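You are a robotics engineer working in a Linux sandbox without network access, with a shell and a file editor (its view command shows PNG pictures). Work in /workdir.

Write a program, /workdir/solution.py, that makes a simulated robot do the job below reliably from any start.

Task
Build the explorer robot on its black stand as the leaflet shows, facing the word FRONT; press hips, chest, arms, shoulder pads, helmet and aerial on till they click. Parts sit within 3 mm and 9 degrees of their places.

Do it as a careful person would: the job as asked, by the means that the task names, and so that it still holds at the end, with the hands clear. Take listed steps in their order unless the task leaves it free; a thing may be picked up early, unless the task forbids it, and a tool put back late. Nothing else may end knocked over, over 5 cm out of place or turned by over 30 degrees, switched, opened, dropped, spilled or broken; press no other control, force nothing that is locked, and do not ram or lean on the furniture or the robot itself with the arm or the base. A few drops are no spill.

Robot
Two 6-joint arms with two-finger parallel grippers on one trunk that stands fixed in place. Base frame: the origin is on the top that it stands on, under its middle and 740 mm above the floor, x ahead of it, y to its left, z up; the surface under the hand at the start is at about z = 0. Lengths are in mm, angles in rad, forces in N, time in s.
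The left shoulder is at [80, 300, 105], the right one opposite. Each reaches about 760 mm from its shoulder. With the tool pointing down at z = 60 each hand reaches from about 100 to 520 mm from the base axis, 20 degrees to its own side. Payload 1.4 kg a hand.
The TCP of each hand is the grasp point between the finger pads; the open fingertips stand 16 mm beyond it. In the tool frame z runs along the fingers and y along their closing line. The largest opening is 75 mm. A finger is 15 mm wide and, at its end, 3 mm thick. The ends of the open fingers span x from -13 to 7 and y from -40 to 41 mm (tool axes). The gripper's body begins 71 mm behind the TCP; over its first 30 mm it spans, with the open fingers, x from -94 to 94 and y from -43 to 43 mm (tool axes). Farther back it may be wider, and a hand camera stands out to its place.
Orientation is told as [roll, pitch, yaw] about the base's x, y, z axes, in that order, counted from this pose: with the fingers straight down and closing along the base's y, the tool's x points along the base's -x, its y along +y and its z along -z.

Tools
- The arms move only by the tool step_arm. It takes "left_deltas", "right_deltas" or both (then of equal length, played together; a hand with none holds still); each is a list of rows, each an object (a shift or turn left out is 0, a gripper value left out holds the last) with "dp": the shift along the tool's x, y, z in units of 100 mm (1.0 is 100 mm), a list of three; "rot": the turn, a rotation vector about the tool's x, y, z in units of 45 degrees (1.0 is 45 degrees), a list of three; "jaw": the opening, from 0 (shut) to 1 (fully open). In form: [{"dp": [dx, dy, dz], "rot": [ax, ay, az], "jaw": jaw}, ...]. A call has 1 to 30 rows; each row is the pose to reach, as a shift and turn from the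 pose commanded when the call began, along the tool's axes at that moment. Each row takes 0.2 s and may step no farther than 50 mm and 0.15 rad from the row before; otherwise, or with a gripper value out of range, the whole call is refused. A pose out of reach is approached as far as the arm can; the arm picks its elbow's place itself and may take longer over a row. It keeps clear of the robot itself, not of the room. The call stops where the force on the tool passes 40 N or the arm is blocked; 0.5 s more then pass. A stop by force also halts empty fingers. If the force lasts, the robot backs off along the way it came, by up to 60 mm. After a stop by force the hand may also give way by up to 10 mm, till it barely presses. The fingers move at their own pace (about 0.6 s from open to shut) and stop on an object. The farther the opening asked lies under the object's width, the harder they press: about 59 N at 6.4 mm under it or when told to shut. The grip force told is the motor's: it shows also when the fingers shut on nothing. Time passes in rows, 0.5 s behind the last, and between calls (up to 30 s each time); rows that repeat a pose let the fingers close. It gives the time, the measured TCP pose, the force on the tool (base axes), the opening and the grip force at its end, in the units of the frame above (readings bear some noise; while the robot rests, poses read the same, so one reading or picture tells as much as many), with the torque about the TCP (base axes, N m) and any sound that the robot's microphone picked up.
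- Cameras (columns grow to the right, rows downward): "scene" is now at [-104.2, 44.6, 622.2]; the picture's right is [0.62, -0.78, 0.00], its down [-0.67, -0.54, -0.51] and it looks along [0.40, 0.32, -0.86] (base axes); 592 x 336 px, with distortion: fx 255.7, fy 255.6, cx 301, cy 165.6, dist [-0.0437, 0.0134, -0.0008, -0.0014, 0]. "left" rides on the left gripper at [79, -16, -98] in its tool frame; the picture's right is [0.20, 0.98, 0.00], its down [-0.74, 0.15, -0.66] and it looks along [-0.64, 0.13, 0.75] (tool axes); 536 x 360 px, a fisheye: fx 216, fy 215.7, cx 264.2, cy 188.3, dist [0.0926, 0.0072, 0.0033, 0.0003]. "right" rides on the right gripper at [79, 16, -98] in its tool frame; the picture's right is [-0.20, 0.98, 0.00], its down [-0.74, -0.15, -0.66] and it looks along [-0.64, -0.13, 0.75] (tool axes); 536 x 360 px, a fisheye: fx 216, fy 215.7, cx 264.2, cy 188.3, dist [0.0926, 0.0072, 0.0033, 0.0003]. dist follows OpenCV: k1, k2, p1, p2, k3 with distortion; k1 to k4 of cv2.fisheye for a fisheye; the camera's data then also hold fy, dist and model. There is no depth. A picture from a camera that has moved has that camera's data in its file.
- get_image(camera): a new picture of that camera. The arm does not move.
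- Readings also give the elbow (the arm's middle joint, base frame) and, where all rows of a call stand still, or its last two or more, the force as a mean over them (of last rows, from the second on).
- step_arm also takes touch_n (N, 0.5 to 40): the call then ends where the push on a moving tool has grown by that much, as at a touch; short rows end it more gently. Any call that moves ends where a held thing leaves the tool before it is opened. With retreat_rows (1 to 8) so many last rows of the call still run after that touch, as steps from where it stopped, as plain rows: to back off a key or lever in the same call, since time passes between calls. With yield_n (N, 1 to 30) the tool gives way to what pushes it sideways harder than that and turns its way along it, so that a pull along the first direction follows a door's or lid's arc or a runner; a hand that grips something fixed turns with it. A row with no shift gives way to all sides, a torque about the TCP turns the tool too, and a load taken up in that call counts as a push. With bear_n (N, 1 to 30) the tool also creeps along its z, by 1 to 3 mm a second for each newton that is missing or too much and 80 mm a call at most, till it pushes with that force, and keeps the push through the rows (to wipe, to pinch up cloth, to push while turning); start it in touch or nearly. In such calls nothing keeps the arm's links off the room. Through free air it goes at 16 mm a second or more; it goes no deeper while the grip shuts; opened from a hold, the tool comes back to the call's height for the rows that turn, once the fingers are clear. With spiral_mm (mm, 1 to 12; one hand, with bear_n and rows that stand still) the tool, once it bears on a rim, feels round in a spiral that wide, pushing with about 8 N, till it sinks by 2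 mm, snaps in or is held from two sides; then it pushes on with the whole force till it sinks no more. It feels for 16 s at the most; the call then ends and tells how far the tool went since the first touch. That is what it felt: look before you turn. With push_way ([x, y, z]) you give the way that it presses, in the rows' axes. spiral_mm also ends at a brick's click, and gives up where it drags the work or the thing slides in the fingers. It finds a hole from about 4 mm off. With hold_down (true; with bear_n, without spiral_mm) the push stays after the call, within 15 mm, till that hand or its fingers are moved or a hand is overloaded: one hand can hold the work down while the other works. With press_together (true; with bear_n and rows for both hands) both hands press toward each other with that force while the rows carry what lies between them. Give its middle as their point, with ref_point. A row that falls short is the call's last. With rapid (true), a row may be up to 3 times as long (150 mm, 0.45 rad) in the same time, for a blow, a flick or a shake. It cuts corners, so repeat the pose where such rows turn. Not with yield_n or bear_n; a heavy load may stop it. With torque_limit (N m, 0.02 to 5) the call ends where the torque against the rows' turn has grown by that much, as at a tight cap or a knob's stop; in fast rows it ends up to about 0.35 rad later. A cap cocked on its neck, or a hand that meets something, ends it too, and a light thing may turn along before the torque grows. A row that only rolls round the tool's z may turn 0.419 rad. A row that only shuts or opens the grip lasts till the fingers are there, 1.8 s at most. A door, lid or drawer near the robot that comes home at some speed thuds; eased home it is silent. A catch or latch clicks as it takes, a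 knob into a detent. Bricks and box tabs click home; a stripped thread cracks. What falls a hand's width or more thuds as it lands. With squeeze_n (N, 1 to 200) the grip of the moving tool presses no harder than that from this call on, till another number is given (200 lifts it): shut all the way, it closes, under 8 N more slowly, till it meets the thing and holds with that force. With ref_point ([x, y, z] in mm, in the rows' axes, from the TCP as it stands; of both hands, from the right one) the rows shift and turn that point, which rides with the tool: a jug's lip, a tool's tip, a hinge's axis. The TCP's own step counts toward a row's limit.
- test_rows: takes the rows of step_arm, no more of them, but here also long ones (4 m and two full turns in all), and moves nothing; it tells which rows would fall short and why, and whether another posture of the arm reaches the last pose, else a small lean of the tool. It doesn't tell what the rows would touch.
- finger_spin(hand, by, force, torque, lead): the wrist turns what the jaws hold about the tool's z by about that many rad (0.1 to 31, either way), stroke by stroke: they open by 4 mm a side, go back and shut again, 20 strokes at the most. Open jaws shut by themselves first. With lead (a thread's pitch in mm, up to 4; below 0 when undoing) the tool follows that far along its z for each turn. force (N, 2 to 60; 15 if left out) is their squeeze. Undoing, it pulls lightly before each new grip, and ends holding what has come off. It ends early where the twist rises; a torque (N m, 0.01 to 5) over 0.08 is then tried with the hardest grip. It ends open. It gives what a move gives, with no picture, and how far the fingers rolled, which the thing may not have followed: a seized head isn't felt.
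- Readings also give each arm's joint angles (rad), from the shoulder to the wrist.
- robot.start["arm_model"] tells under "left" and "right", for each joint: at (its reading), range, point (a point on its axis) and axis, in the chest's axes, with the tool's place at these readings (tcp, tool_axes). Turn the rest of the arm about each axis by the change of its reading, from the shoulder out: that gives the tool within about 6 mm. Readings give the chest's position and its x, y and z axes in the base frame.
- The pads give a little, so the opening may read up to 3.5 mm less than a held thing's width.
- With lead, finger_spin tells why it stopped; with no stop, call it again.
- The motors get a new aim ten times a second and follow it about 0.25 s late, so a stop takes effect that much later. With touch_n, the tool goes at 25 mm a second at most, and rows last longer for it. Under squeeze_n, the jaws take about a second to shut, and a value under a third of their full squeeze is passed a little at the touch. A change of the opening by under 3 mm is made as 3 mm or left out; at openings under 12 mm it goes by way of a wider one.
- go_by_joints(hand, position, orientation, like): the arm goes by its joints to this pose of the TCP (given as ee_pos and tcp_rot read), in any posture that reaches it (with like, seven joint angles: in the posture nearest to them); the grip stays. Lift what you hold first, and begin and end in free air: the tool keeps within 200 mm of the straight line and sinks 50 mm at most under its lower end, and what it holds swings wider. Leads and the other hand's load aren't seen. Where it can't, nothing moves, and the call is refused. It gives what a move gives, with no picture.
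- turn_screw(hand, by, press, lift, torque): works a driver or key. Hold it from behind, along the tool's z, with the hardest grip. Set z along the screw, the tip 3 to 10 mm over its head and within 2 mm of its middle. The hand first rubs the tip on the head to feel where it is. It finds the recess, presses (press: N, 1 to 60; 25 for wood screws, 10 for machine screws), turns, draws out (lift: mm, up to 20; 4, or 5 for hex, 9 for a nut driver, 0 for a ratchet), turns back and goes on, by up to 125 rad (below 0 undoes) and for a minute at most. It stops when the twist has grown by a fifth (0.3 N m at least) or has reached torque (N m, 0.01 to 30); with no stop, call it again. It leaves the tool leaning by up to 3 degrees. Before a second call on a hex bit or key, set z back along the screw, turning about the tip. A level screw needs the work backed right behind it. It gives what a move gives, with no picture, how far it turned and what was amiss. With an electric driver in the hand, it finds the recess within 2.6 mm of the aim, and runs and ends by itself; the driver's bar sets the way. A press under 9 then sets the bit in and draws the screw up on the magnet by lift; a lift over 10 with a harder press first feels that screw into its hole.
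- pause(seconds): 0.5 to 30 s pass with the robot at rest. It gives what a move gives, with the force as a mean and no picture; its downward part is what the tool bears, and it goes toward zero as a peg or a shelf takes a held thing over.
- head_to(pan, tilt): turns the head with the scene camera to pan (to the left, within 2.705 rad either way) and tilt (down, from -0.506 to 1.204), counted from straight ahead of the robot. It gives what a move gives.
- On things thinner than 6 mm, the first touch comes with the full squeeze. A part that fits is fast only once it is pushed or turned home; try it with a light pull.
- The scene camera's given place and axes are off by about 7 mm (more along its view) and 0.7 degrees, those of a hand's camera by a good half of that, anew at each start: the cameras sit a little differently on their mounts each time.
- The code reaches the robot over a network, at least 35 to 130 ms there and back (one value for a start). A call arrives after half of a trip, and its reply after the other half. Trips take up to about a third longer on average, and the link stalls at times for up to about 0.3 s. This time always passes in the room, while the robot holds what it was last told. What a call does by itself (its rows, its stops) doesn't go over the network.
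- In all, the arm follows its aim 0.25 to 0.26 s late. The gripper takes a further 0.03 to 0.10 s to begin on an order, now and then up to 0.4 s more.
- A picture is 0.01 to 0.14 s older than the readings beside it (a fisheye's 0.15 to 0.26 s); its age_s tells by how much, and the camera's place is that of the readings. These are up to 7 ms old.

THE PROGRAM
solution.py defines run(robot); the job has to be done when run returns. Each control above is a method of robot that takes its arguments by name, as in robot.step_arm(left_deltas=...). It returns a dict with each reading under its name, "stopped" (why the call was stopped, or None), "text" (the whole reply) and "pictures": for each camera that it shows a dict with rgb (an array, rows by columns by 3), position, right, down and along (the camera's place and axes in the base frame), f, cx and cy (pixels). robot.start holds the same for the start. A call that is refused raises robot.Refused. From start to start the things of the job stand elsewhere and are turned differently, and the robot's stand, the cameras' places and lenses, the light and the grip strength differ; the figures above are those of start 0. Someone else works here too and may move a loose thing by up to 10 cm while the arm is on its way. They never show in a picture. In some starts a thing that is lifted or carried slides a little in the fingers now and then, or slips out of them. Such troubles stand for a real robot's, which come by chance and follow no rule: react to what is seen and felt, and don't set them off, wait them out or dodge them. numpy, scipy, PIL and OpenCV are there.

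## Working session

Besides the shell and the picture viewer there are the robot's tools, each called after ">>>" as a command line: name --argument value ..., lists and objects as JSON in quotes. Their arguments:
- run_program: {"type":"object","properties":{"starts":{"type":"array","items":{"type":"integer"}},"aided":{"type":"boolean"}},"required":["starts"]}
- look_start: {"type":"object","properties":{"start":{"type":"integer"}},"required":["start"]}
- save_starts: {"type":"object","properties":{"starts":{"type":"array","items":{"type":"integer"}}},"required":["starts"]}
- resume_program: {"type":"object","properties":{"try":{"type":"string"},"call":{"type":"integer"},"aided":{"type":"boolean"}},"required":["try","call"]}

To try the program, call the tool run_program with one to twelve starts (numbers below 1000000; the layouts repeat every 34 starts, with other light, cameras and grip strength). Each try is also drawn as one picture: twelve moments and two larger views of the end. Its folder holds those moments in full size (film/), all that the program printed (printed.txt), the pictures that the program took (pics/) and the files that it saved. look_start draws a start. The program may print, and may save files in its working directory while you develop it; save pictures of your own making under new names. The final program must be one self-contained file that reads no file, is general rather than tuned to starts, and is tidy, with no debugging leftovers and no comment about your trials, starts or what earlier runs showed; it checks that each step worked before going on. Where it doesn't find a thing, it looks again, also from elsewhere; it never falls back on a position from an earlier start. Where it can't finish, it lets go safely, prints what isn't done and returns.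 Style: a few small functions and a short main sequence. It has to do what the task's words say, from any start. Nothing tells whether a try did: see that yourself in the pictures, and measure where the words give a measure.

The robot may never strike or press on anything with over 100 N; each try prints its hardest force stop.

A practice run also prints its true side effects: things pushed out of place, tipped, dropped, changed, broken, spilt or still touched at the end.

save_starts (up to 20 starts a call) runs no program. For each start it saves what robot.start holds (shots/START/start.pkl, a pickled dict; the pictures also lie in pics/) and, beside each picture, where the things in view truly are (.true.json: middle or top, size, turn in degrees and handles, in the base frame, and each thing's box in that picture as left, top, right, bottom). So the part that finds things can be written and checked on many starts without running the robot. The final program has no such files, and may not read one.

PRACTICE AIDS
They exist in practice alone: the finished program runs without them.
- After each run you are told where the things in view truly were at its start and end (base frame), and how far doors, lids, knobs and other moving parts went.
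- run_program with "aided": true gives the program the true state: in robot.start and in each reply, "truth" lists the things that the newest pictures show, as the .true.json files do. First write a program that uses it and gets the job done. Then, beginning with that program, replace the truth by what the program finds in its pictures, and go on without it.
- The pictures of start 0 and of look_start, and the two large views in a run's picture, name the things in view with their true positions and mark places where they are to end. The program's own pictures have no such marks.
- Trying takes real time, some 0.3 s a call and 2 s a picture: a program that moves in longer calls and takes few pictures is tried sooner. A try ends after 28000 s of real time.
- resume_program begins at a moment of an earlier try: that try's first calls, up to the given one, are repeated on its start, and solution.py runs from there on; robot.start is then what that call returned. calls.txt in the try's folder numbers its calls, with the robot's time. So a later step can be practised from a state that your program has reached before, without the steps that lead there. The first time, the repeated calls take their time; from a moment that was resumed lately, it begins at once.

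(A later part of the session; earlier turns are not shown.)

```bash
cd /workdir; cat job.py
```

```text
from planner import *

# ---------------------------------------------------------------- handling parts

class Handler(Planner):
    """Picking parts up, putting them down, and bringing them within easy reach."""

    def __init__(self, robot):
        super().__init__(robot)
        self.doing = []  # the tool poses of the grasp that is under way
        self.nudged = False

    def require_fresh(self, thing):
        if self.stale:
            raise Trouble(f"the {thing.kind.name} or a part near it is not where it was")

    def measure(self, thing, span=6):
        """Tells if a new picture shows a thing about where it is thought to be, maybe tipped over; fits its pose."""
        pic, was = self.look(), thing.pose
        others = self.near(thing, [pic])
        views = [View(pic, others)]
        quality = settle_any_way(thing, views, others, span)
        if quality < .16 and thing.shape.bottom(thing.pose) < 2.5:
            twin, better = match([thing.kind], thing.middle * [1, 1, 0], views, others, 12, True)
            note("  other rest", quality, better, twin and twin.pose[2, :3])
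            if better > max(1.6 * quality, .12):
                thing.pose, quality = twin.pose, better
        note("  seen", thing.kind.name, quality, difference(thing.pose, was) * [1, 1, 1, 57, 57, 57])
        if thing.kind in (FLAG, LANTERN) and thing.upright:
            self.fit_rod(thing, pic, others)
        if thing.kind.round:
            thing.pose = thing.pose @ pose(rz(rotvec(inv(thing.pose) @ was)[2]))
        thing.pose = thing.pose if quality > .025 else was
        return quality > .025

    def fit_rod(self, thing, pic, others):
        """A rod that stands has its foot in a hole of the rack or in a fist; the picture then tells how it leans."""
        holes = [self.seat().at()[:3, 3]]
        for rack in self.all(RACK):
            T = refine(rack.shape, rack.pose, [pic], np.diag([.3, .3, 1e4, 1e7, 1e7, 1e3]))[0]
            holes += list(apply(T, RACK_HOLES))
        for hole in holes:
            if np.linalg.norm(hole - thing.pose[:3, 3]) < 9:
                T = search(thing.shape, pose(thing.pose[:3, :3], hole), [pic], np.eye(6)[3:5], (.08, .08), others, hole)
                thing.pose = refine(thing.shape, T, [pic], np.diag([5, 5, 20, 300, 300, 3]), others)[0]

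    def approach(self, thing, planner):
        """Brings the open hand before a thing and measures it, till the plan holds for where it truly is."""
        for _ in range(5):
            plan, was = planner(), thing.pose
            if not plan:
                raise Trouble(f"there is no way to grip the {thing.kind.name}")
            note("  plan", plan.cost, "w", plan.width, "lean", np.degrees(np.arctan2(-plan.before[2, 0], -plan.before[2, 2])))
            self.doing = [was @ plan.first]
            if not self.way(plan.before, plan.opening):
                self.arm.shunned += self.doing
                continue
            self.travel(plan.before, plan.opening)
            if not self.measure(thing):
                raise Trouble(f"the {thing.kind.name} is not where it was")
            self.require_fresh(thing)
            if np.abs(difference(thing.pose, was) / [5, 5, 5, .15, .15, .15]).max() < 1:
                return plan
        raise Trouble(f"the hand cannot get at the {thing.kind.name}")

    def grip(self, thing, planner):
        """Grips a thing as the planner says, checks the grip's width, and measures how it lies in the hand.

        Flat sides lie square to the fingers, so a fit that shows them askew is only half believed."""
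        arm, plan = self.arm, self.approach(thing, planner)
        self.doing = [thing.pose @ plan.first, plan.goal @ plan.last]
        arm.reach(self.doing[0])
        if thing.kind is FLAG:
            arm.jaw(plan.width - 7, 5)
        arm.jaw(plan.width - 7)
        if not arm.holds() or abs(arm.width + 1 - plan.width) > 3.5:
            raise Trouble(f"the grip on the {thing.kind.name} is wrong")
        pic = self.look()
        was, y = thing.pose, unit(pic.tool[:3, 1] * [1, 1, 0])
        info, ahead = thing.freedom.copy(), np.cross(y, Z)
        info[:3, :3] += 8 * np.outer(ahead, ahead)
        thing.pose = pose(p=y * ((pic.tool - was @ plan.first)[:3, 3] @ y)) @ was
        others = self.near(thing, [pic])
        if thing.kind is FLAG:
            face(thing, [View(pic, others)], 48)
        thing.pose = refine(thing.shape, thing.pose, [pic], info, others)[0]
        self.held, self.in_hand = thing, inv(pic.tool) @ thing.pose @ plan.first @ inv(plan.last)
        if not thing.kind.round and thing.kind is not FLAG:
            askew = np.cross(self.in_hand[:3, :3] @ plan.last[:3, 1], Y)
            self.in_hand = moved(self.in_hand, np.r_[0 * Z, askew / 2], apply(self.in_hand, thing.shape.middle))
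        note("  gripped", arm.width - plan.width, "in hand", difference(self.in_hand, inv(plan.last)) * [1, 1, 1, 57, 57, 57])
        return plan

    def lift(self):
        """Lifts the held part out of its hole or off the table, as far as the figure leaves room for the hand."""
        arm, figure = self.arm, [(thing.shape, thing.pose) for thing in self.built]
        heights = (45, 25, 15) if self.held.pose[2, 3] > 2 and self.held.upright else (25, 15)
        room = lambda height: clearance(arm, raised(arm.q, fk(arm.q)[2, 3] + height), arm.width, figure)
        arm.rise(next((height for height in heights if room(height) > 0), 8))

    def fit_held(self, pic, free=True):
        """Measures anew where the held part lies in the hand; if it hangs free, it may have slid, swung or turned."""
        shape, T = self.held.shape, pic.tool @ self.in_hand
        self.held.pose, others, hinge = T, self.near(self.held, [pic]), pic.tool[:3, 1]
        grip, ray = inv(self.in_hand)[:3, 3], unit(pic.tool[:3, 3] - pic.pose[:3, 3])
        firm = np.diag([1, 1, 1, 1e5, 1e5, 1e5])
        firm[:3, :3] += (1.5 if free else 200) * np.outer(ray, ray)
        loose = firm.copy()
        loose[:3, :3] += 200 * np.outer(ray, ray)
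        loose[3:, 3:] -= (1e5 - 50) * np.outer(hinge, hinge)
        U, share, count = refine(shape, T, [pic], firm, others, grip)
        if free:
            slips = np.array([np.r_[np.cross(ray, hinge), 0 * Z], np.r_[0 * Z, hinge]])
            V = search(shape, T, [pic], slips, (10, .25), others, pic.tool[:3, 3], 12)
            V, better, edges = refine(shape, V, [pic], loose, others, grip)
            if better > 1.45 * share and edges > 50:
                note("  SLID", share, better, count, edges, difference(V, T) * [1, 1, 1, 57, 57, 57])
                U, share = V, better
        if free and self.held.kind not in (TANK, LANTERN, FLAG):
            firm[3:, 3:] = 300 * np.eye(3)
            V, better, edges = refine(shape, refine(shape, U, [pic], firm, others, grip)[0], [pic], firm, others, grip)
            if better > 1.15 * share and edges > 50 and np.linalg.norm(difference(V, U)[3:]) > np.radians(2):
                note("  TURNED", share, better, difference(V, U) * [1, 1, 1, 57, 57, 57])
                U, share = V, better
        self.held.pose, self.in_hand = U, inv(pic.tool) @ U
        pic.blockers = pic.blockers + [(shape, U)]
        if share < .08 and count > 50 and free:
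            raise Trouble(f"the {self.held.kind.name} has shifted in the hand")
        note("  H", share, count)

    def let_go(self, T, opening):
        arm, thing = self.arm, self.held
        thing.pose, self.held = T, None
        arm.send([arm.aim] * 2, opening)
        self.draw_back(thing)

    def draw_back(self, *touched):
        """Takes the open hand away, straight if it can; at need it may brush the things that it has touched."""
        arm = self.arm
        for need in (1.4, 0, -2):
            out = way_out(arm, arm.tool(), arm.width, self.obstacles(*touched * (need < 1)), need)
            if out is not None:
                return arm.slide(out)
        arm.follow(np.linspace(arm.q, way_clear(arm, self.obstacles()), 6)[1:])

    def put_down(self, goal, opening, rest):
        self.arm.slide(lifted(goal, -1.5) @ inv(self.in_hand), 4)
        self.let_go(rest, opening)

    def move(self, thing, goal, rest):
        """Sets a thing down at goal, and checks that it comes to rest as foreseen."""
        plan = self.grip(thing, lambda: self.plan_move(thing, goal))
        self.lift()
        self.travel(lifted(goal, 18) @ inv(self.in_hand))
        self.fit_held(self.look())
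        self.put_down(goal, plan.ending, rest)
        if not self.measure(thing):
            raise Trouble(f"the {thing.kind.name} does not stand where it was put")

    def set_aside(self):
        """Puts the held part down wherever that is easiest."""
        thing, G = self.held, inv(self.in_hand)
        places = self.places(thing) or self.places(Thing(thing.kind, pose(rx(1))))
        places = np.reshape([T @ S for T in places for S in thing.kind.spins], (-1, 4, 4))
        costs = comfort(self.arm, places @ G)
        places = [places[k] for k in np.argsort(costs)[:60] if costs[k] < np.inf]
        for spot, lean in itertools.product(self.spots(thing), (30, 45, 15, 60)):
            T = pose(tool(self.bearing(np.array(spot))[0], lean), spot) @ self.in_hand
            places.append(lifted(T, -thing.shape.bottom(T)))
        for place in places:
            access = self.access(thing, place, G, self.arm.width)
            if access and self.way(lifted(place, 18) @ G):
                self.travel(lifted(place, 18) @ G)
                return self.put_down(place, access[1], place)
        raise Trouble(f"there is no place for the {thing.kind.name}")

    def inspect(self, thing):
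        """Finds a thing anew from near by; gives it as it now is."""
        kind, was = thing.kind, set(self.things) - {thing}
        self.take_stock(self.look_at(thing.middle), True, [thing])
        found = [t for t in self.all(kind) if t not in was]
        if not found:
            raise Trouble(f"the {kind.name} is not where it was")
        return found[0]

    def drag(self, thing):
        """Draws a thing nearer by a pinch, and finds it again."""
        arm, thing = self.arm, self.inspect(thing)
        plan = self.pinch(thing, 25)
        if not plan:
            raise Trouble(f"the {thing.kind.name} is out of reach")
        first, last = self.doing = thing.pose @ plan.first, thing.pose @ plan.last
        self.travel(plan.before, plan.opening)
        self.look()
        self.require_fresh(thing)
        arm.creep(first)
        note("  crept", apply(arm.tool(), FINGERTIP) - apply(first, FINGERTIP))
        arm.jaw(0, 5)
        note("  pinch", thing.kind.name, plan.cost, "tilt", first[2, 1], "tip z", apply(first, FINGERTIP)[2], plan.opening - 20, arm.width, "by", np.linalg.norm((last - first)[:3, 3]),
             "miss", apply(arm.tool(), FINGERTIP) - apply(first, FINGERTIP))
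        if arm.width > 1.5:
            with suppress(Trouble):
                arm.jaw(0, 15)
                arm.follow([arm.q - [0, .015, 0, 0, 0, 0]])
                arm.slide(lifted(last, 10))
                arm.slide(last)
            note("  carried", arm.width, arm.reply["left_gripper_force"], apply(arm.tool(), FINGERTIP) - apply(last, FINGERTIP))
            thing.pose = arm.tool() @ inv(plan.first)
        else:
            arm.shunned.append(first)
        arm.jaw(plan.opening)
        self.draw_back(thing)
        self.inspect(thing)

    def rake(self, thing, rake):
        """Draws a thing in from beyond the fingers' reach with a loose arm of the figure, or first sets that down so
        that it can be gripped for this. Tells if anything was moved."""
        if not self.plan_rake(thing, rake):
            return False
        thing = self.inspect(thing)
        plan = self.plan_rake(thing, rake)
        if plan and plan.goal[2, 2] > .97:
            self.move(rake, plan.goal, plan.rest)
        elif plan:
            self.draw_in(thing, self.grip(rake, lambda: plan))
            self.set_aside()
            self.inspect(thing)
        return bool(plan)

    def draw_in(self, thing, plan):
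        """Lays the held rake behind a thing, draws it back, and lifts it off."""
        arm, hand, stroke = self.arm, plan.goal @ plan.last, plan.ending
        self.lift()
        self.travel(lifted(hand, 35))
        self.fit_held(self.look())
        self.require_fresh(thing)
        arm.creep(hand)
        arm.slide(pose(p=stroke) @ hand, 6)
        thing.pose = pose(p=stroke - 10 * unit(stroke)) @ thing.pose
        for height in (3, 45):
            arm.slide(pose(p=stroke - 15 * unit(stroke) + height * Z) @ hand)
        self.fit_held(self.look())

    def hidden(self, T, place):
        """The share of a place's surroundings that the fingers or things hide from the camera of the tool at T."""
        eye = (T @ LENS)[:3, 3]
        rays = place + np.vstack([0 * Z, 18 * np.eye(3), -18 * np.eye(3)]) - eye
        shapes = [(gripper(OPEN), T)] + [(shape, U) for shape, U in self.obstacles() if shape is not BODY]
        nearest = np.min([shape.cast(U, eye, unit(rays))[0] for shape, U in shapes], 0)
        return np.mean(nearest < np.linalg.norm(place - eye) - 35)

    def viewpoints(self, place, side):
        """Free tool poses on one side of a place from which the camera sees it: near ones, then ones farther aside."""
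        arm, (azimuth, radius) = self.arm, self.bearing(place)
        poorness = lambda T: self.hidden(T, place) + np.linalg.norm((T @ LENS)[:3, 3] - place) / 1000
        for widest, twist in ((14, 0), (36, 80)):
            choices = self.dice.uniform((4, 0, 20, 0, -twist), (widest, 130, 170, 45, twist), (400, 5))
            poses = [about_base(azimuth + side * shift, max(min(radius, 660) - back, 130), place[2] + up, *angles)
                     for shift, back, up, *angles in choices]
            poses = arm.cal.trunk() @ poses
            poses = [T for T in poses if margin(arm.joints(T)) > .1 and unit(apply(inv(T @ LENS), place))[2] > .85]
            yield from (T for T in sorted(poses, key=poorness) if is_free(arm, T, OPEN, self.obstacles(), 25))

    def look_at(self, place):
        """Two pictures of a place, from the left and from the right."""
        pics = []
        for side in (-1, 1):
            for T in itertools.islice(self.viewpoints(place, side), 4):
                if self.way(T, OPEN):
                    self.travel(T, OPEN)
                    pics.append(self.look())
                    break
        return pics

    def nudge(self, start, end, goal):
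        """Slides the leaflet's end back with the shut fingers; only once, so that it stays near its place."""
        self.travel(start, 0)
        self.look()
        self.nudged, self.all(LEAFLET)[0].pose = True, goal
        self.arm.slide(end, 5)
        self.arm.slide(start)
        self.survey([], LEAFLET)

    def fetch(self, thing, limit=120, depth=0):
        """Makes one move, of the thing or of one in its way, towards getting it to a handy place. Tells if it did."""
< truncated lines 286-322 >
... if not (far and self.fetch(far[0])):
                    break

# ---------------------------------------------------------------- the job

# Where a part is set down to find its peg or hole, try by try: ahead of and beside the measured place.
LANDINGS = [(0, 0), (0, 0), (2.5, 0), (0, -1.3), (0, 1.3), (-3, 0), (5, 0), (3, -1.4), (3, 1.4),
            (0, -2.7), (0, 2.7), (-3, -1.4), (-3, 1.4), (-6, 0)]

class Job(Handler):
    """Mounting the parts, step by step."""

    def __init__(self, robot):
        super().__init__(robot)
        self.mended = self.given_up = 0  # pops that have been seen to, and clicks that would not come

    def level(self, seat):
        """Where the held part's mouth is, from its place on the figure."""
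        return apply(inv(seat.at()) @ self.arm.tool() @ self.in_hand, seat.kind.mouth) - seat.kind.mouth

    def sight(self, seat, free=True):
        """Measures the held part and its support in one picture; if little of that shows, the whole figure."""
        pic, parts, place = self.look(), [seat.support], seat.support.pose
        self.fit_held(pic, free)
        T, share, count = locate(seat.support.shape, place, pic, seat.at()[:3, 3], self.near(seat.support, [pic]))
        if share < .12 or count < (40 if share > .28 else 80):
            note("  WHOLE", share, count, difference(T, place)[[0, 1, 2, 5]] * [1, 1, 1, 57])
            parts = self.all(STAND) + self.built
            figure = Shape(*[(paint, apply(inv(place) @ part.pose, np.array(points)))
                             for part in parts for paint, points in part.shape.solids])
            T, share, count = locate(figure, place, pic, seat.at()[:3, 3])
        if share < .08:
            raise Trouble("the figure is not where it was")
        for part in parts:
            part.pose = moved(part.pose, difference(T, place) @ LEVEL.T @ LEVEL, place[:3, 3])
        self.arm.fix = lifted(self.arm.fix, place[2, 3] - T[2, 3])
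        note("  S", share, count, difference(T, place)[[0, 1, 2, 5]] * [1, 1, 1, 57], "at", self.level(seat) - [0, 0, seat.entry],
             "rot", rotvec(inv(seat.at()) @ self.arm.tool() @ self.in_hand) * 57)

    def engage(self, seat, ahead, aside):
        """Sets the held part down just short of its place and slides it outward till it drops in. Tells if it did."""
        arm, kind, entry, out = self.arm, seat.kind, seat.entry, self.arm.outward()
        side, sunk = np.cross(Z, out), lambda: entry - self.level(seat)[2]
        start = lambda: pose(p=(ahead - 3) * out + aside * side) @ seat.at(entry) @ kind.lean
        arm.slide(lifted(start(), 6) @ inv(self.in_hand), 5)
        self.sight(seat)
        point = apply(self.in_hand, kind.mouth)
        landing = apply(start(), kind.mouth) - apply(arm.tool(), point)
        down, along = np.linspace(3 * Z, -5 * Z, 5), np.linspace(0 * out, 7.5 * out, 13) - 6.5 * Z
        arm.steer(point, landing + np.vstack([down, along]))
        note("  slid", self.level(seat) - [0, 0, entry])
        wiggle = np.outer(np.sin(np.arange(1, 9) * np.pi / 3), 2 * side)
        arm.steer(point, wiggle - np.linspace(3 * Z, min(9, entry + 1 - sunk()) * Z, 8))
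        note("  engaged", self.level(seat) - [0, 0, entry], np.array(arm.reply["left_wrist_force"]))
        if sunk() > 4:
            self.sight(seat, False)
        return sunk() > 4

    def thread(self, seat):
        """Carries the held part to its peg or hole and gets it started there."""
        self.lift()
        G = inv(self.in_hand)
        self.travel(seat.at(seat.entry + self.headroom(seat, G)) @ seat.kind.lean @ G)
        self.sight(seat)
        for ahead, aside in LANDINGS:
            if self.engage(seat, ahead, aside):
                return
            self.arm.rise(seat.entry + 8 - self.level(seat)[2], 4)
        raise Trouble(f"the {seat.kind.name} does not find its place")

    def unclicked(self, steps):
        """How many joints of so many steps are not heard to be home."""
        return max(0, sum(step.click for step in STEPS[:steps]) - self.arm.snaps + self.arm.pops)

    def press(self, point, steps):
        """Presses down on a point of the tool, ever harder, till the joints of so many steps have clicked or one pops.

        A push on a shoulder aims between the legs, also while it eases, so as not to lever the hips off."""
        arm, stand, pops = self.arm, self.all(STAND)[0].pose, self.arm.pops
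        aside = apply(inv(stand) @ arm.tool(), point)[0]
        base, way = arm.aim.copy(), .1 * arm.outward() - .4 * np.sign(aside) * (abs(aside) > 20) * stand[:3, 0] - Z
        for force in (12, 19, 24, 28, 32, 37, 42, 45):
            arm.push(base, point, force * way)
            if not self.unclicked(steps) or arm.pops > pops:
                break
        note("  press", force, np.array(arm.reply["left_wrist_force"]), arm.snaps, arm.pops)
        arm.push(base, point, .3 * force * way)
        arm.send([base] * 2)

    def poke(self, thing):
        """Presses a pad home with the fingertips, or an arm with one on either side of its peg."""
        arm, gap, top = self.arm, 0 if thing.kind is PAD else 10, thing.pose @ pose(p=thing.shape.high * Z)
        poses = np.array([top @ pose(tool(heading, lean)) @ pose(p=-CORNER)
                          for heading in (0, 90, 180, 270) for lean in range(12, 49, 4)])
        costs = comfort(arm, poses) + comfort(arm, lifted(poses, 25)) + 8 * np.abs(poses[:, :3, 1] @ top[:3, 0])
        costs += [0 if is_free(arm, lifted(T, 15), gap + 6, self.obstacles(), 1, room=0) else np.inf for T in poses]
        if costs.min() == np.inf:
            raise Trouble(f"there is no way to press the {thing.kind.name}")
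        T, short = poses[costs.argmin()], lambda: top[:3, 3] - apply(arm.tool(), CORNER)
        self.travel(lifted(T, 27), gap + 6)
        self.look()
        arm.slide(lifted(T, 5), 5)
        arm.steer(CORNER, np.linspace(0, short() + 4 * Z, 4)[1:])
        arm.jaw(gap)
        arm.steer(CORNER, np.linspace(0, short() - Z, 4)[1:])
        note("  poke", costs.min(), T[2, 2], apply(inv(top) @ arm.tool(), CORNER))
        if np.linalg.norm(short()) > 5:
            raise Trouble(f"the fingertips miss the {thing.kind.name}")
        self.press(CORNER, len(self.built))
        arm.slide(lifted(T, 27))

    def reseat(self, thing):
        """Lifts a part of the figure a little, so that a joint that has popped can catch again, and presses it down."""
        arm, place = self.arm, thing.pose
        central = lambda G, width: np.hypot(*G[:2, 3]) < 13 and (0, 0)
        try:
            plan = self.grip(thing, lambda: self.choose(thing, thing.pose, central, 50))
        finally:
            thing.pose = place
        T = arm.tool()
        for height in (6, 1):
            arm.slide(lifted(T, height), 2)
        self.press(apply(self.in_hand, thing.kind.mouth), len(self.built))
        self.let_go(place, plan.width + 8)

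    def secure(self):
        """Sees to the clicks that are due: after a pop it reseats the trunk, else it presses the last part again."""
        pressed = [thing for thing, step in zip(self.built, STEPS) if step.click]
        for attempt in range(5):
            if self.unclicked(len(self.built)) <= self.given_up:
                break
            pops = self.arm.pops
            if pops > self.mended:
                self.reseat([thing for thing in pressed if thing.kind in (HIPS, CHEST, HELMET)][-1])
                self.mended = pops
            elif pressed[-1].kind in (LEFT_ARM, RIGHT_ARM) or pressed[-1].kind is PAD and attempt % 2 == 0:
                self.poke(pressed[-1])
            else:
                self.reseat(pressed[-1])
        self.given_up, self.mended = self.unclicked(len(self.built)), self.arm.pops

    def mount(self, thing, seat):
        """Grips a part, starts it on its seat, lowers it, presses it home and checks it. Arms are pressed later."""
        arm, started = self.arm, seat.height_of(thing) is not None
        plan = self.grip(thing, lambda: self.plan_mount(thing, seat))
        if thing.kind is FLAG:
            ways = ((way, self.release(thing, way, inv(self.in_hand), plan.width)) for way in seat.turned(6))
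            seat, plan = next(((way, plan._replace(ending=free[1])) for way, free in ways if free), (seat, plan))
            note("  turn", np.degrees(seat.yaw), plan.ending)
        if not started:
            self.thread(seat)
        top = min(self.level(seat)[2], seat.entry - 7)
        for height in np.linspace(top, plan.ending, int(abs(top - plan.ending) / 40) + 2)[1:]:
            arm.slide(pose(p=-.8 * arm.outward()) @ seat.at(height) @ inv(self.in_hand), 6)
            note("  down", self.level(seat), np.array(arm.reply["left_wrist_force"]), "rot", rotvec(inv(seat.at()) @ self.arm.tool() @ self.in_hand) * 57)
        if seat.click and thing.kind not in (LEFT_ARM, RIGHT_ARM):
            self.press(apply(self.in_hand, thing.kind.mouth), len(self.built) + 1)
        self.let_go(seat.at(), plan.width + 8)
        self.check(thing, seat)

    def check(self, thing, seat):
        """Looks whether a part sits in its place; if so, the step is done."""
        pic = self.look()
        others = self.near(thing, [pic])
        T = search(thing.shape, seat.at(), [pic], np.eye(6)[[2]], [12], others, steps=12)
        T, share, _ = refine(thing.shape, T, [pic], np.diag([3, 3, .1, 1e4, 1e4, 30]), others)
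        off = difference(T, seat.at())
        note("  mounted", share, off * [1, 1, 1, 57, 57, 57])
        low = off[2] < 2.5 + 2 * (seat.click + self.unclicked(len(self.built)))
        thing.pose = seat.at(0 if low else off[2]) @ pose(rz(off[5] * (not thing.kind.round)))
        if share < .08 or not low:
            raise Trouble(f"the {thing.kind.name} is not home")
        if thing.kind is not FLAG or self.faces_right(thing, pic):
            self.built.append(thing)

    def faces_right(self, flag, pic):
        """Measures from three sides which way the flag's cloth points."""
        pics = [pic] + self.look_at(apply(flag.pose, CLOTH.middle * Z))
        others = self.near(flag, pics)
        face(flag, [View(pic, others) for pic in pics], 180)
        flag.pose = refine(flag.shape, flag.pose, pics, np.diag([3, 3, 3, 1e4, 1e4, 30]), others)[0]
        note("  faces", len(pics), np.degrees(difference(flag.pose, self.all(STAND)[0].pose)[5]))
        return abs(difference(flag.pose, self.all(STAND)[0].pose)[5]) < np.radians(5.5)

    def build(self):
        """Mounts the next part, fetching it first if it cannot be mounted from where it is."""
        if len(self.built) >= first_step(HIPS):
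            self.look_ahead()
        for limit in (12, 16, 16, 20, 30, 30, 30, 30):
            seat = self.seat()
            parts = [t for t in self.loose() if t.kind is seat.kind]
            started = [t for t in parts if seat.height_of(t) is not None]
            options = [(self.plan_mount(t, seat, 30), t) for t in started or parts]
            if not options:
                raise Trouble(f"no {seat.kind.name} is to be seen")
            plan, thing = min(options, key=lambda o: o[0].cost if o[0] else 99 - o[1].upright)
            if plan and (started or plan.cost < limit or not self.fetch(thing, 2 * plan.cost)):
                self.mount(thing, seat)
            if thing in self.built:
                return
            if not plan and (started or not self.fetch(thing)):
                break
        raise Trouble(f"the {seat.kind.name} cannot be brought to its place")

    def free_hand(self):
        """Puts down what the hand holds, and takes the hand away from things."""
        arm, thing = self.arm, self.held
        if arm.balked:
            home = ik(about_base(*SURVEY[0])) - arm.q
            arm.follow([arm.q + home * min(1, 90 / (np.abs(home) @ SWEEP))])
        if thing in self.built:
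            return self.let_go(thing.pose, arm.width + 9)
        if thing and arm.holds():
            thing.pose = arm.tool() @ self.in_hand
            if self.seat().height_of(thing) is None:
                if clearance(arm, arm.q, arm.width, self.obstacles(), (thing.shape, self.in_hand), 16) < 15:
                    arm.rise(20)
                return self.set_aside()
            return self.let_go(thing.pose, arm.width + 9)
        if thing:
            self.things.remove(thing)
            self.held = None
        if clearance(arm, arm.q, arm.width, self.obstacles(), far=16) < 15:
            arm.jaw(max(arm.opening, arm.width + 12))
            self.draw_back(*self.loose())

    def recover(self, doubt):
        """Frees the hand and looks at everything again, the next seat too; in doubt, the next part is sought anew."""
        self.free_hand()
        if not self.all(STAND):
            self.survey([])
        if not self.all(STAND):
            raise Trouble("the stand is not to be seen")
        seat = self.seat()
        self.survey(self.look_at(apply(seat.at(seat.entry / 2), seat.kind.shape.middle)), doubt and seat.kind)
        for thing in self.all(seat.kind):
            if thing not in self.built and thing.kind is not FLAG and (seat.height_of(thing) or 9) < 2.5:
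                thing.pose = seat.at()
                return self.built.append(thing)

    def complete(self, step):
        """Does one step of the leaflet, trying again after any trouble. Tells whether it is done."""
        self.arm.shunned = []
        for attempt in range(12):
            try:
                self.doing = []
                if attempt or self.stale or self.missing():
                    self.recover(attempt % 3 == 2)
                if len(self.built) == step:
                    self.build()
                self.secure()
                return True
            except Exception as trouble:
                print(f"step {step + 1}: {trouble}")
                note(*[] if isinstance(trouble, Trouble) else [__import__("traceback").format_exc()])
                self.arm.shunned += self.doing
        return len(self.built) > step

    def leave(self):
        """Lets go, takes the hand well clear, and tells what is not done."""
        room = lambda T: clearance(self.arm, self.arm.joints(T), OPEN, self.obstacles(), far=70)
        for T in sorted((self.arm.cal.trunk() @ about_base(*place) for place in SURVEY), key=room, reverse=True)[:4]:
            with suppress(Trouble):
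                self.free_hand()
                self.travel(T, OPEN)
                break
        undone = [step.kind.name for step in STEPS[len(self.built):]]
        if undone:
            print("not mounted:", ", ".join(undone))
        elif self.unclicked(len(STEPS)):
            print("not done: a joint has not been heard to click home")
        else:
            print("the explorer robot is built")

def run(robot):
    job = Job(robot)
    job.first_survey()
    for step in range(len(STEPS)):
        if not job.complete(step):
            break
    job.leave()
```

```bash
cd /workdir; sed -n 284,324p job.py; cat runs/070_start794999/printed.txt; cat runs/070_start752424/printed.txt; cat pv.py; cat off.py
```

```text
    def fetch(self, thing, limit=120, depth=0):
        """Makes one move, of the thing or of one in its way, towards getting it to a handy place. Tells if it did."""
        rakes = [t for t in self.loose() if t.kind is LEFT_ARM]
        if rakes and thing.kind is HELMET and self.radius(thing) > PINCH_REACH:
            raked = self.rake(thing, rakes[0])
            if raked or self.seat().kind is not LEFT_ARM:
                return raked
        plan = self.way_to(thing)
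        push = not (plan or self.nudged) and self.plan_nudge(thing)
        if push:
            self.nudge(*push)
            return True
        blocker = None if plan or depth > 2 else self.blocker(thing)
        if blocker and self.fetch(blocker, depth=depth + 1):
            return True
        plan = plan or self.way_to(thing, 25) or self.plan_lift(thing, 45)
        if isinstance(plan, Plan):
            plan = self.plan_regrasp(thing, limit) or not thing.upright and limit > 100 and self.pinch(thing, 25)
        if isinstance(plan, Pinch):
            self.drag(thing)
        elif plan:
            self.move(thing, plan.goal, plan.rest)
        return bool(plan)

    def urgent(self, thing):
        """Whether a far part had better be fetched now: the arms, or the next part, would stand in the way to it."""
        step, arms = len(self.built), first_step(RIGHT_ARM)
        if self.radius(thing) <= FAR + 20:
            return False
        if self.turn_of(thing) > arms and (step >= arms or self.way_to(thing, 10)):
            return True
        return not self.imagined(step + 1, thing, True).way_to(thing, 10)

    def look_ahead(self):
        """Fetches the far parts of later steps before the growing figure stands in the arm's way."""
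        for step in STEPS[len(self.built) + 1:]:
            for _ in range(8):
                far = [t for t in self.loose() if t.kind is step.kind and self.urgent(t)]
                if not (far and self.fetch(far[0])):
                    break

step 3: the shin is not where it was
step 6: the thigh is not home
step 9: stopped in row 10 (left hand): the held thing left the tool; the commanded pose is now the measured one
step 9: no chest is to be seen
step 9: no chest is to be seen
step 9: no chest is to be seen
step 9: no chest is to be seen
step 9: no chest is to be seen
step 9: no chest is to be seen
step 9: no chest is to be seen
step 9: no chest is to be seen
step 9: no chest is to be seen
step 9: no chest is to be seen
step 9: no chest is to be seen
not mounted: chest, right arm, left arm, shoulder pad, shoulder pad, backpack, tank, tank, helmet, aerial, lantern, flag
step 7: the helmet does not stand where it was put
step 15: the grip on the tank is wrong
step 15: the tank is not home
step 15: the tank or a part near it is not where it was
step 15: the tank is not home
step 15: the tank is not home
step 15: the tank is not home
step 15: a straight move is out of reach
step 15: a straight move is out of reach
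step 15: the tank is not home
step 15: the tank or a part near it is not where it was
step 15: the tank is not home
step 15: the tank is not home
not mounted: tank, tank, helmet, aerial, lantern, flag
"""pv.py FOLDER call... : the pictures taken at or after these calls"""
import sys,glob,os,cv2,json,numpy as np
f='/workdir/runs/'+sys.argv[1]
calls=[int(l.split()[0]) for l in open(f+'/calls.txt') if 'get_image' in l]
pics=sorted(glob.glob(f+'/pics/*_left.png'),key=lambda p:int(os.path.basename(p).split('_')[0]))[1:]
def at(c): k=int(np.searchsorted(calls,c)); return calls[k],pics[k]
if __name__=='__main__':
    want=[]
    for a in sys.argv[2:]:
        want+=[c for c in calls if int(a.split('-')[0])<=c<=int(a.split('-')[1])] if '-' in a else [int(a)]
    ims=[]
    for c in want:
        c,p=at(c); im=cv2.imread(p); cv2.putText(im,str(c),(5,20),0,.7,(0,255,255),2); ims.append(cv2.resize(im,None,fx=.75,fy=.75,interpolation=cv2.INTER_AREA) if len(want)>9 else im)
    n=4 if len(ims)>9 else 3
    while len(ims)%n: ims.append(ims[0]*0)
    cv2.imwrite('/workdir/v/a.png',np.vstack([np.hstack(ims[i:i+n]) for i in range(0,len(ims),n)]))
"""pictures of a run without log, posed with a job state"""
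from st import *
import json
from PIL import Image
def shot(job,folder,call,width=None):
    import glob
    files=sorted(glob.glob(f'/workdir/runs/{folder}/pics/*_left.png'),key=lambda p:int(os.path.basename(p).split('_')[0]))[1:]
    b=files[calls_of(folder,0,1e9).index(call)][:-4]
    d=json.load(open(b+'.json')); d['rgb']=np.array(Image.open(b+'.png').convert('RGB'))
    arm=job.arm; pic=Picture(d); pic.q=ik(pic.pose@inv(arm.cal.mount0)); pic.push=np.zeros(6)
    # finger opening from the picture: darkest fit
    best=None
    for w in (5,40,75) if width is None else (width,):
        v=copy.copy(pic); v.pose=arm.cal.mount()
        uv=pixels_over(v,gripper(w+1),np.eye(4),2000)[0]
        dark=np.mean(sample(pic.rgb,uv).sum(1)<170)
        if best is None or dark>best[0]: best=(dark,w)
    pic.width=best[1]
    arm.snap=lambda: pic
    return _look(arm)
from devrun import _look
def calls_of(folder,a,b):
    return [c for c in (int(l.split()[0]) for l in open(f'/workdir/runs/{folder}/calls.txt') if 'get_image' in l) if a<=c<=b]
```

View /workdir/runs/070_start794999/film.png

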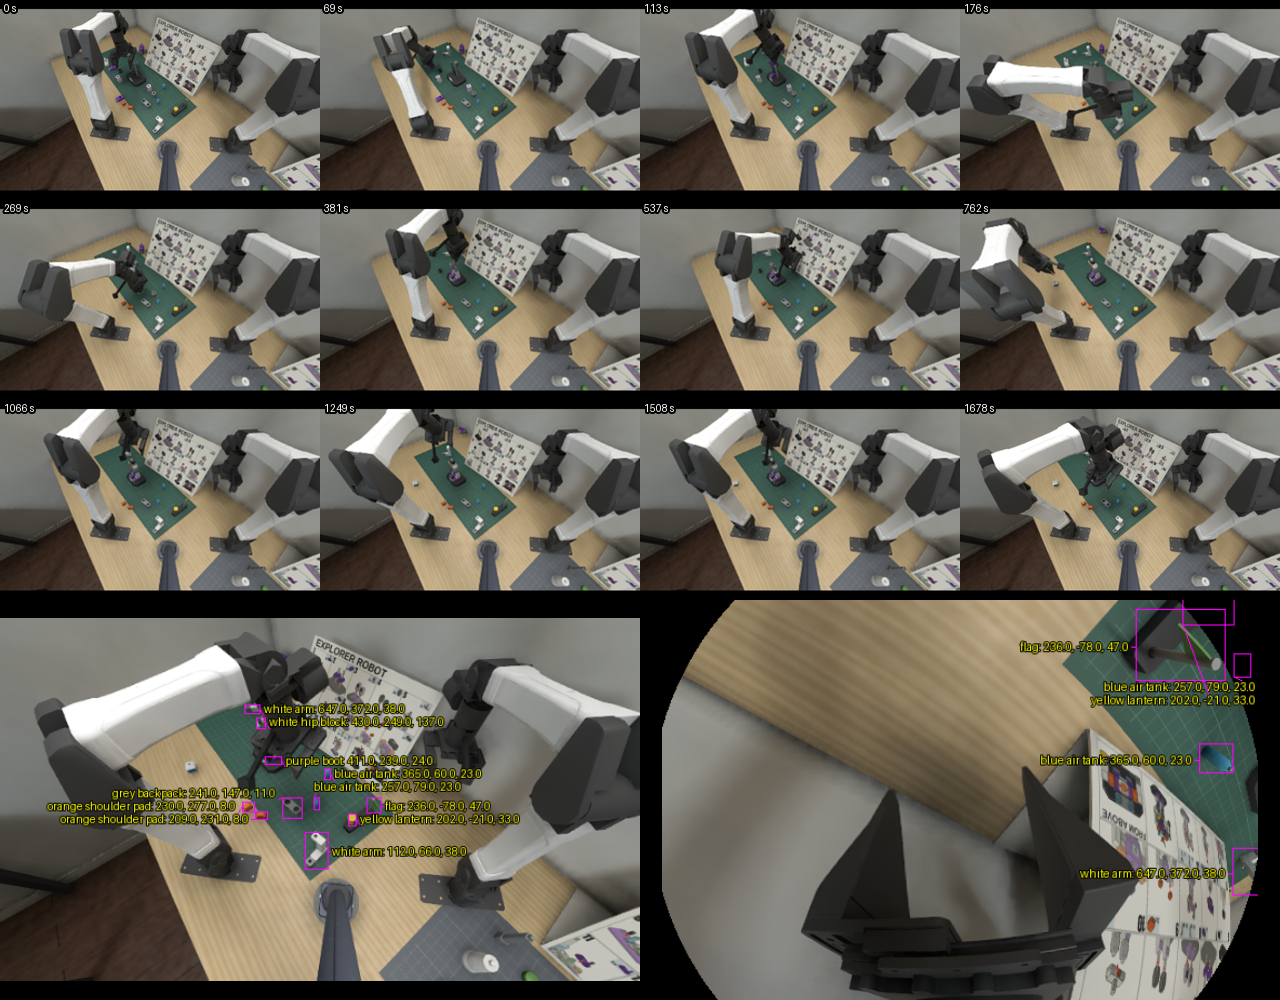

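```bash
cd /workdir; f=runs/070_start794999; head -3 $f/calls.txt; grep -n -i "left the\|stop" $f/calls.txt | head; awk '{print $1,$2,$3,$4,$5,$6,$7,$8}' $f/calls.txt | sed -n 330,470p | cut -c1-110 | column -c 220 | head -80
```

```text
1 0.8 s go_by_joints
2 2.0 s step_arm
3 3.4 s step_armbash: column: command not found
```

View /workdir/runs/070_start752424/film.png

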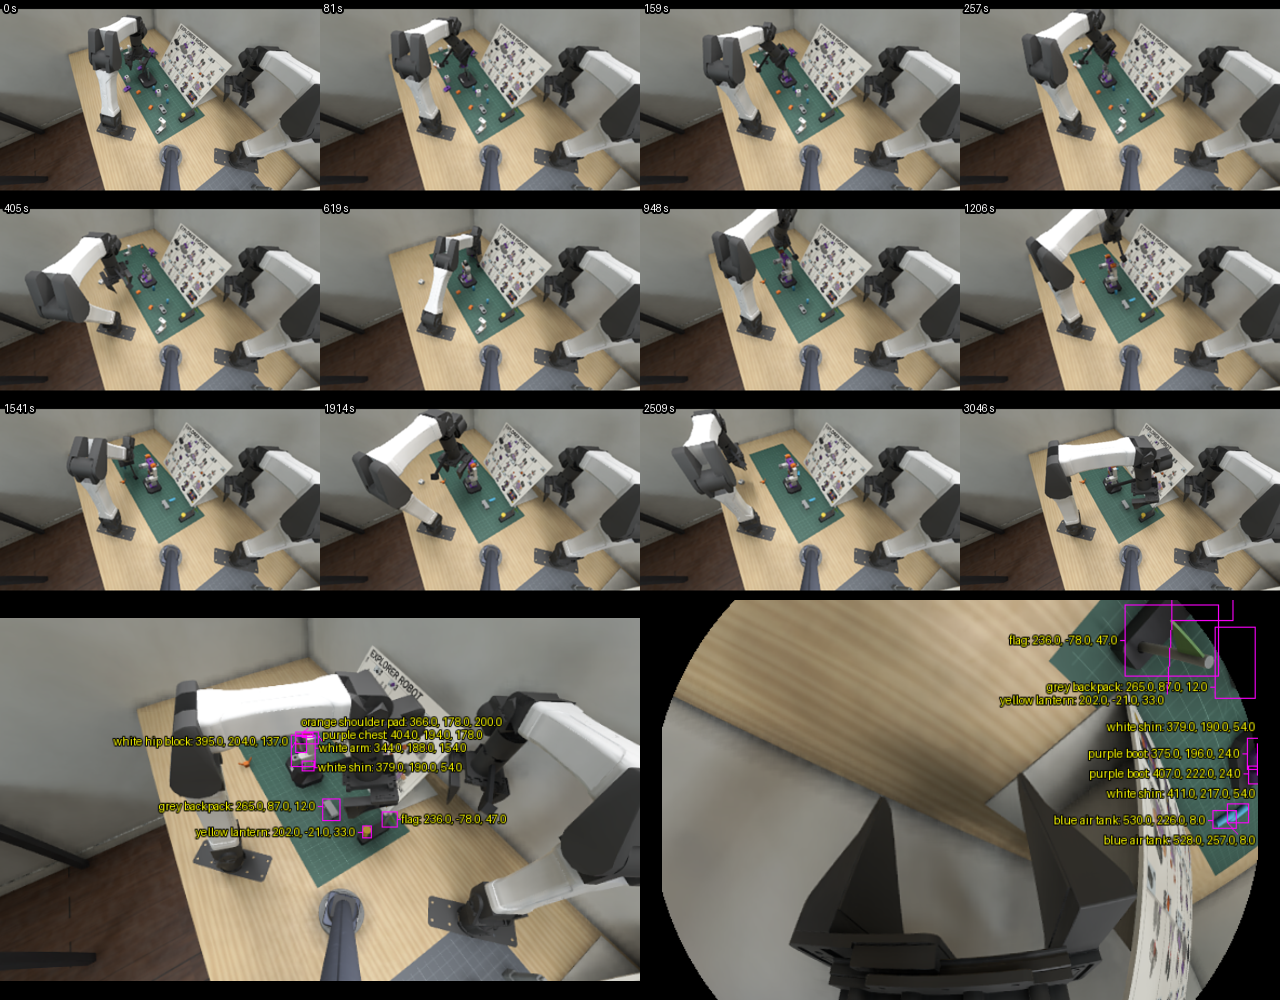

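```bash
cd /workdir; f=runs/070_start794999; awk '$2>520 && $2<700 {printf "%s:%s:%s ", $1,$2,substr($4,1,3)}' $f/calls.txt; echo; ls $f $f/film; f=runs/070_start752424; awk '$2>900 && $2<1350 && $4=="get_image" {printf "%s:%s ", $1,$2}' $f/calls.txt
```

```text
243:536.7:ste 244:536.7:get 245:539.0:ste 246:540.4:ste 247:541.9:ste 248:542.0:get 249:544.0:ste 250:549.1:ste 251:549.2:get 252:551.3:ste 253:551.3:get 254:556.1:ste 255:558.7:ste 256:558.8:get 257:561.2:ste 258:562.4:ste 259:564.6:ste 260:564.7:get 261:573.3:ste 262:575.9:ste 263:576.0:get 264:578.3:ste 265:579.7:ste 266:581.1:ste 267:582.4:ste 268:582.5:get 269:584.5:ste 270:591.6:ste 271:594.8:ste 272:594.8:get 273:596.9:ste 274:598.1:ste 275:600.3:ste 276:600.4:get 277:612.0:ste 278:612.9:ste 279:613.0:get 280:615.6:ste 281:617.0:ste 282:618.4:ste 283:619.9:ste 284:619.9:get 285:622.0:ste 286:628.9:ste 287:629.7:ste 288:629.8:get 289:631.6:ste 290:631.7:get 291:636.5:ste 292:639.1:ste 293:639.2:get 294:640.8:ste 295:641.7:ste 296:642.7:ste 297:643.7:ste 298:644.9:ste 299:645.8:ste 300:646.8:ste 301:649.0:ste 302:649.1:get 303:661.5:ste 304:662.7:ste 305:662.8:get 306:665.2:ste 307:666.5:ste 308:668.0:ste 309:668.1:get 310:670.1:ste 311:676.0:ste 312:676.1:get 313:678.1:ste 314:678.2:get 315:683.0:ste 316:685.6:ste 317:685.7:get 318:687.7:ste 319:688.8:ste 320:691.0:ste 321:691.1:get 322:699.0:ste 
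runs/070_start794999:
calls.txt
film
film.png
pics
printed.txt
solution.py

runs/070_start794999/film:
00_0s.png
01_69s.png
02_113s.png
03_176s.png
04_269s.png
05_381s.png
06_537s.png
07_762s.png
08_1066s.png
09_1249s.png
10_1508s.png
11_1678s.png
422:902.7 426:908.1 430:921.2 432:923.1 437:933.4 440:940.9 448:950.3 451:971.2 454:975.0 458:985.2 462:990.7 464:999.3 468:1004.6 472:1016.8 474:1018.7 479:1029.1 482:1036.5 491:1046.0 493:1055.0 498:1061.9 502:1074.2 504:1076.2 507:1083.8 511:1088.7 514:1105.9 518:1116.4 520:1119.4 522:1122.8 524:1129.0 526:1134.6 528:1138.2 530:1141.5 532:1145.6 534:1148.7 536:1151.9 538:1156.0 540:1159.9 542:1164.3 544:1169.8 548:1213.8 550:1225.1 552:1234.5 557:1240.5 561:1257.6 563:1260.4 566:1269.0 570:1275.0 574:1286.0 576:1289.7 578:1293.3 580:1296.6 582:1300.5 584:1304.3 586:1309.1 588:1314.4 590:1318.2 592:1321.5 594:1324.7 596:1328.2 598:1334.7 
```

```bash
cd /workdir; f=runs/070_start794999; awk '$2>690 && $2<800 {printf "%s:%s:%s ", $1,$2,substr($4,1,3)}' $f/calls.txt; python3 pv.py 070_start794999 305-365; cp v/a.png v/b.png;  python3 pv.py 070_start752424 493-545
```

```text
320:691.0:ste 321:691.1:get 322:699.0:ste 323:700.3:ste 324:700.4:get 325:703.2:ste 326:704.6:ste 327:706.0:ste 328:707.1:ste 329:707.2:get 330:710.0:ste 331:713.8:ste 332:714.6:go_ 333:721.8:ste 334:721.9:get 335:724.2:ste 336:724.3:get 337:726.3:ste 338:726.5:get 339:731.2:ste 340:731.2:get 341:735.7:ste 342:735.7:get 343:739.3:ste 344:739.4:get 345:743.8:ste 346:743.9:get 347:747.0:ste 348:747.0:get 349:750.0:ste 350:750.1:get 351:753.4:ste 352:753.5:get 353:757.5:ste 354:757.6:get 355:761.6:ste 356:761.7:get 357:765.1:ste 358:765.2:get 359:769.5:ste 360:769.5:get 
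```

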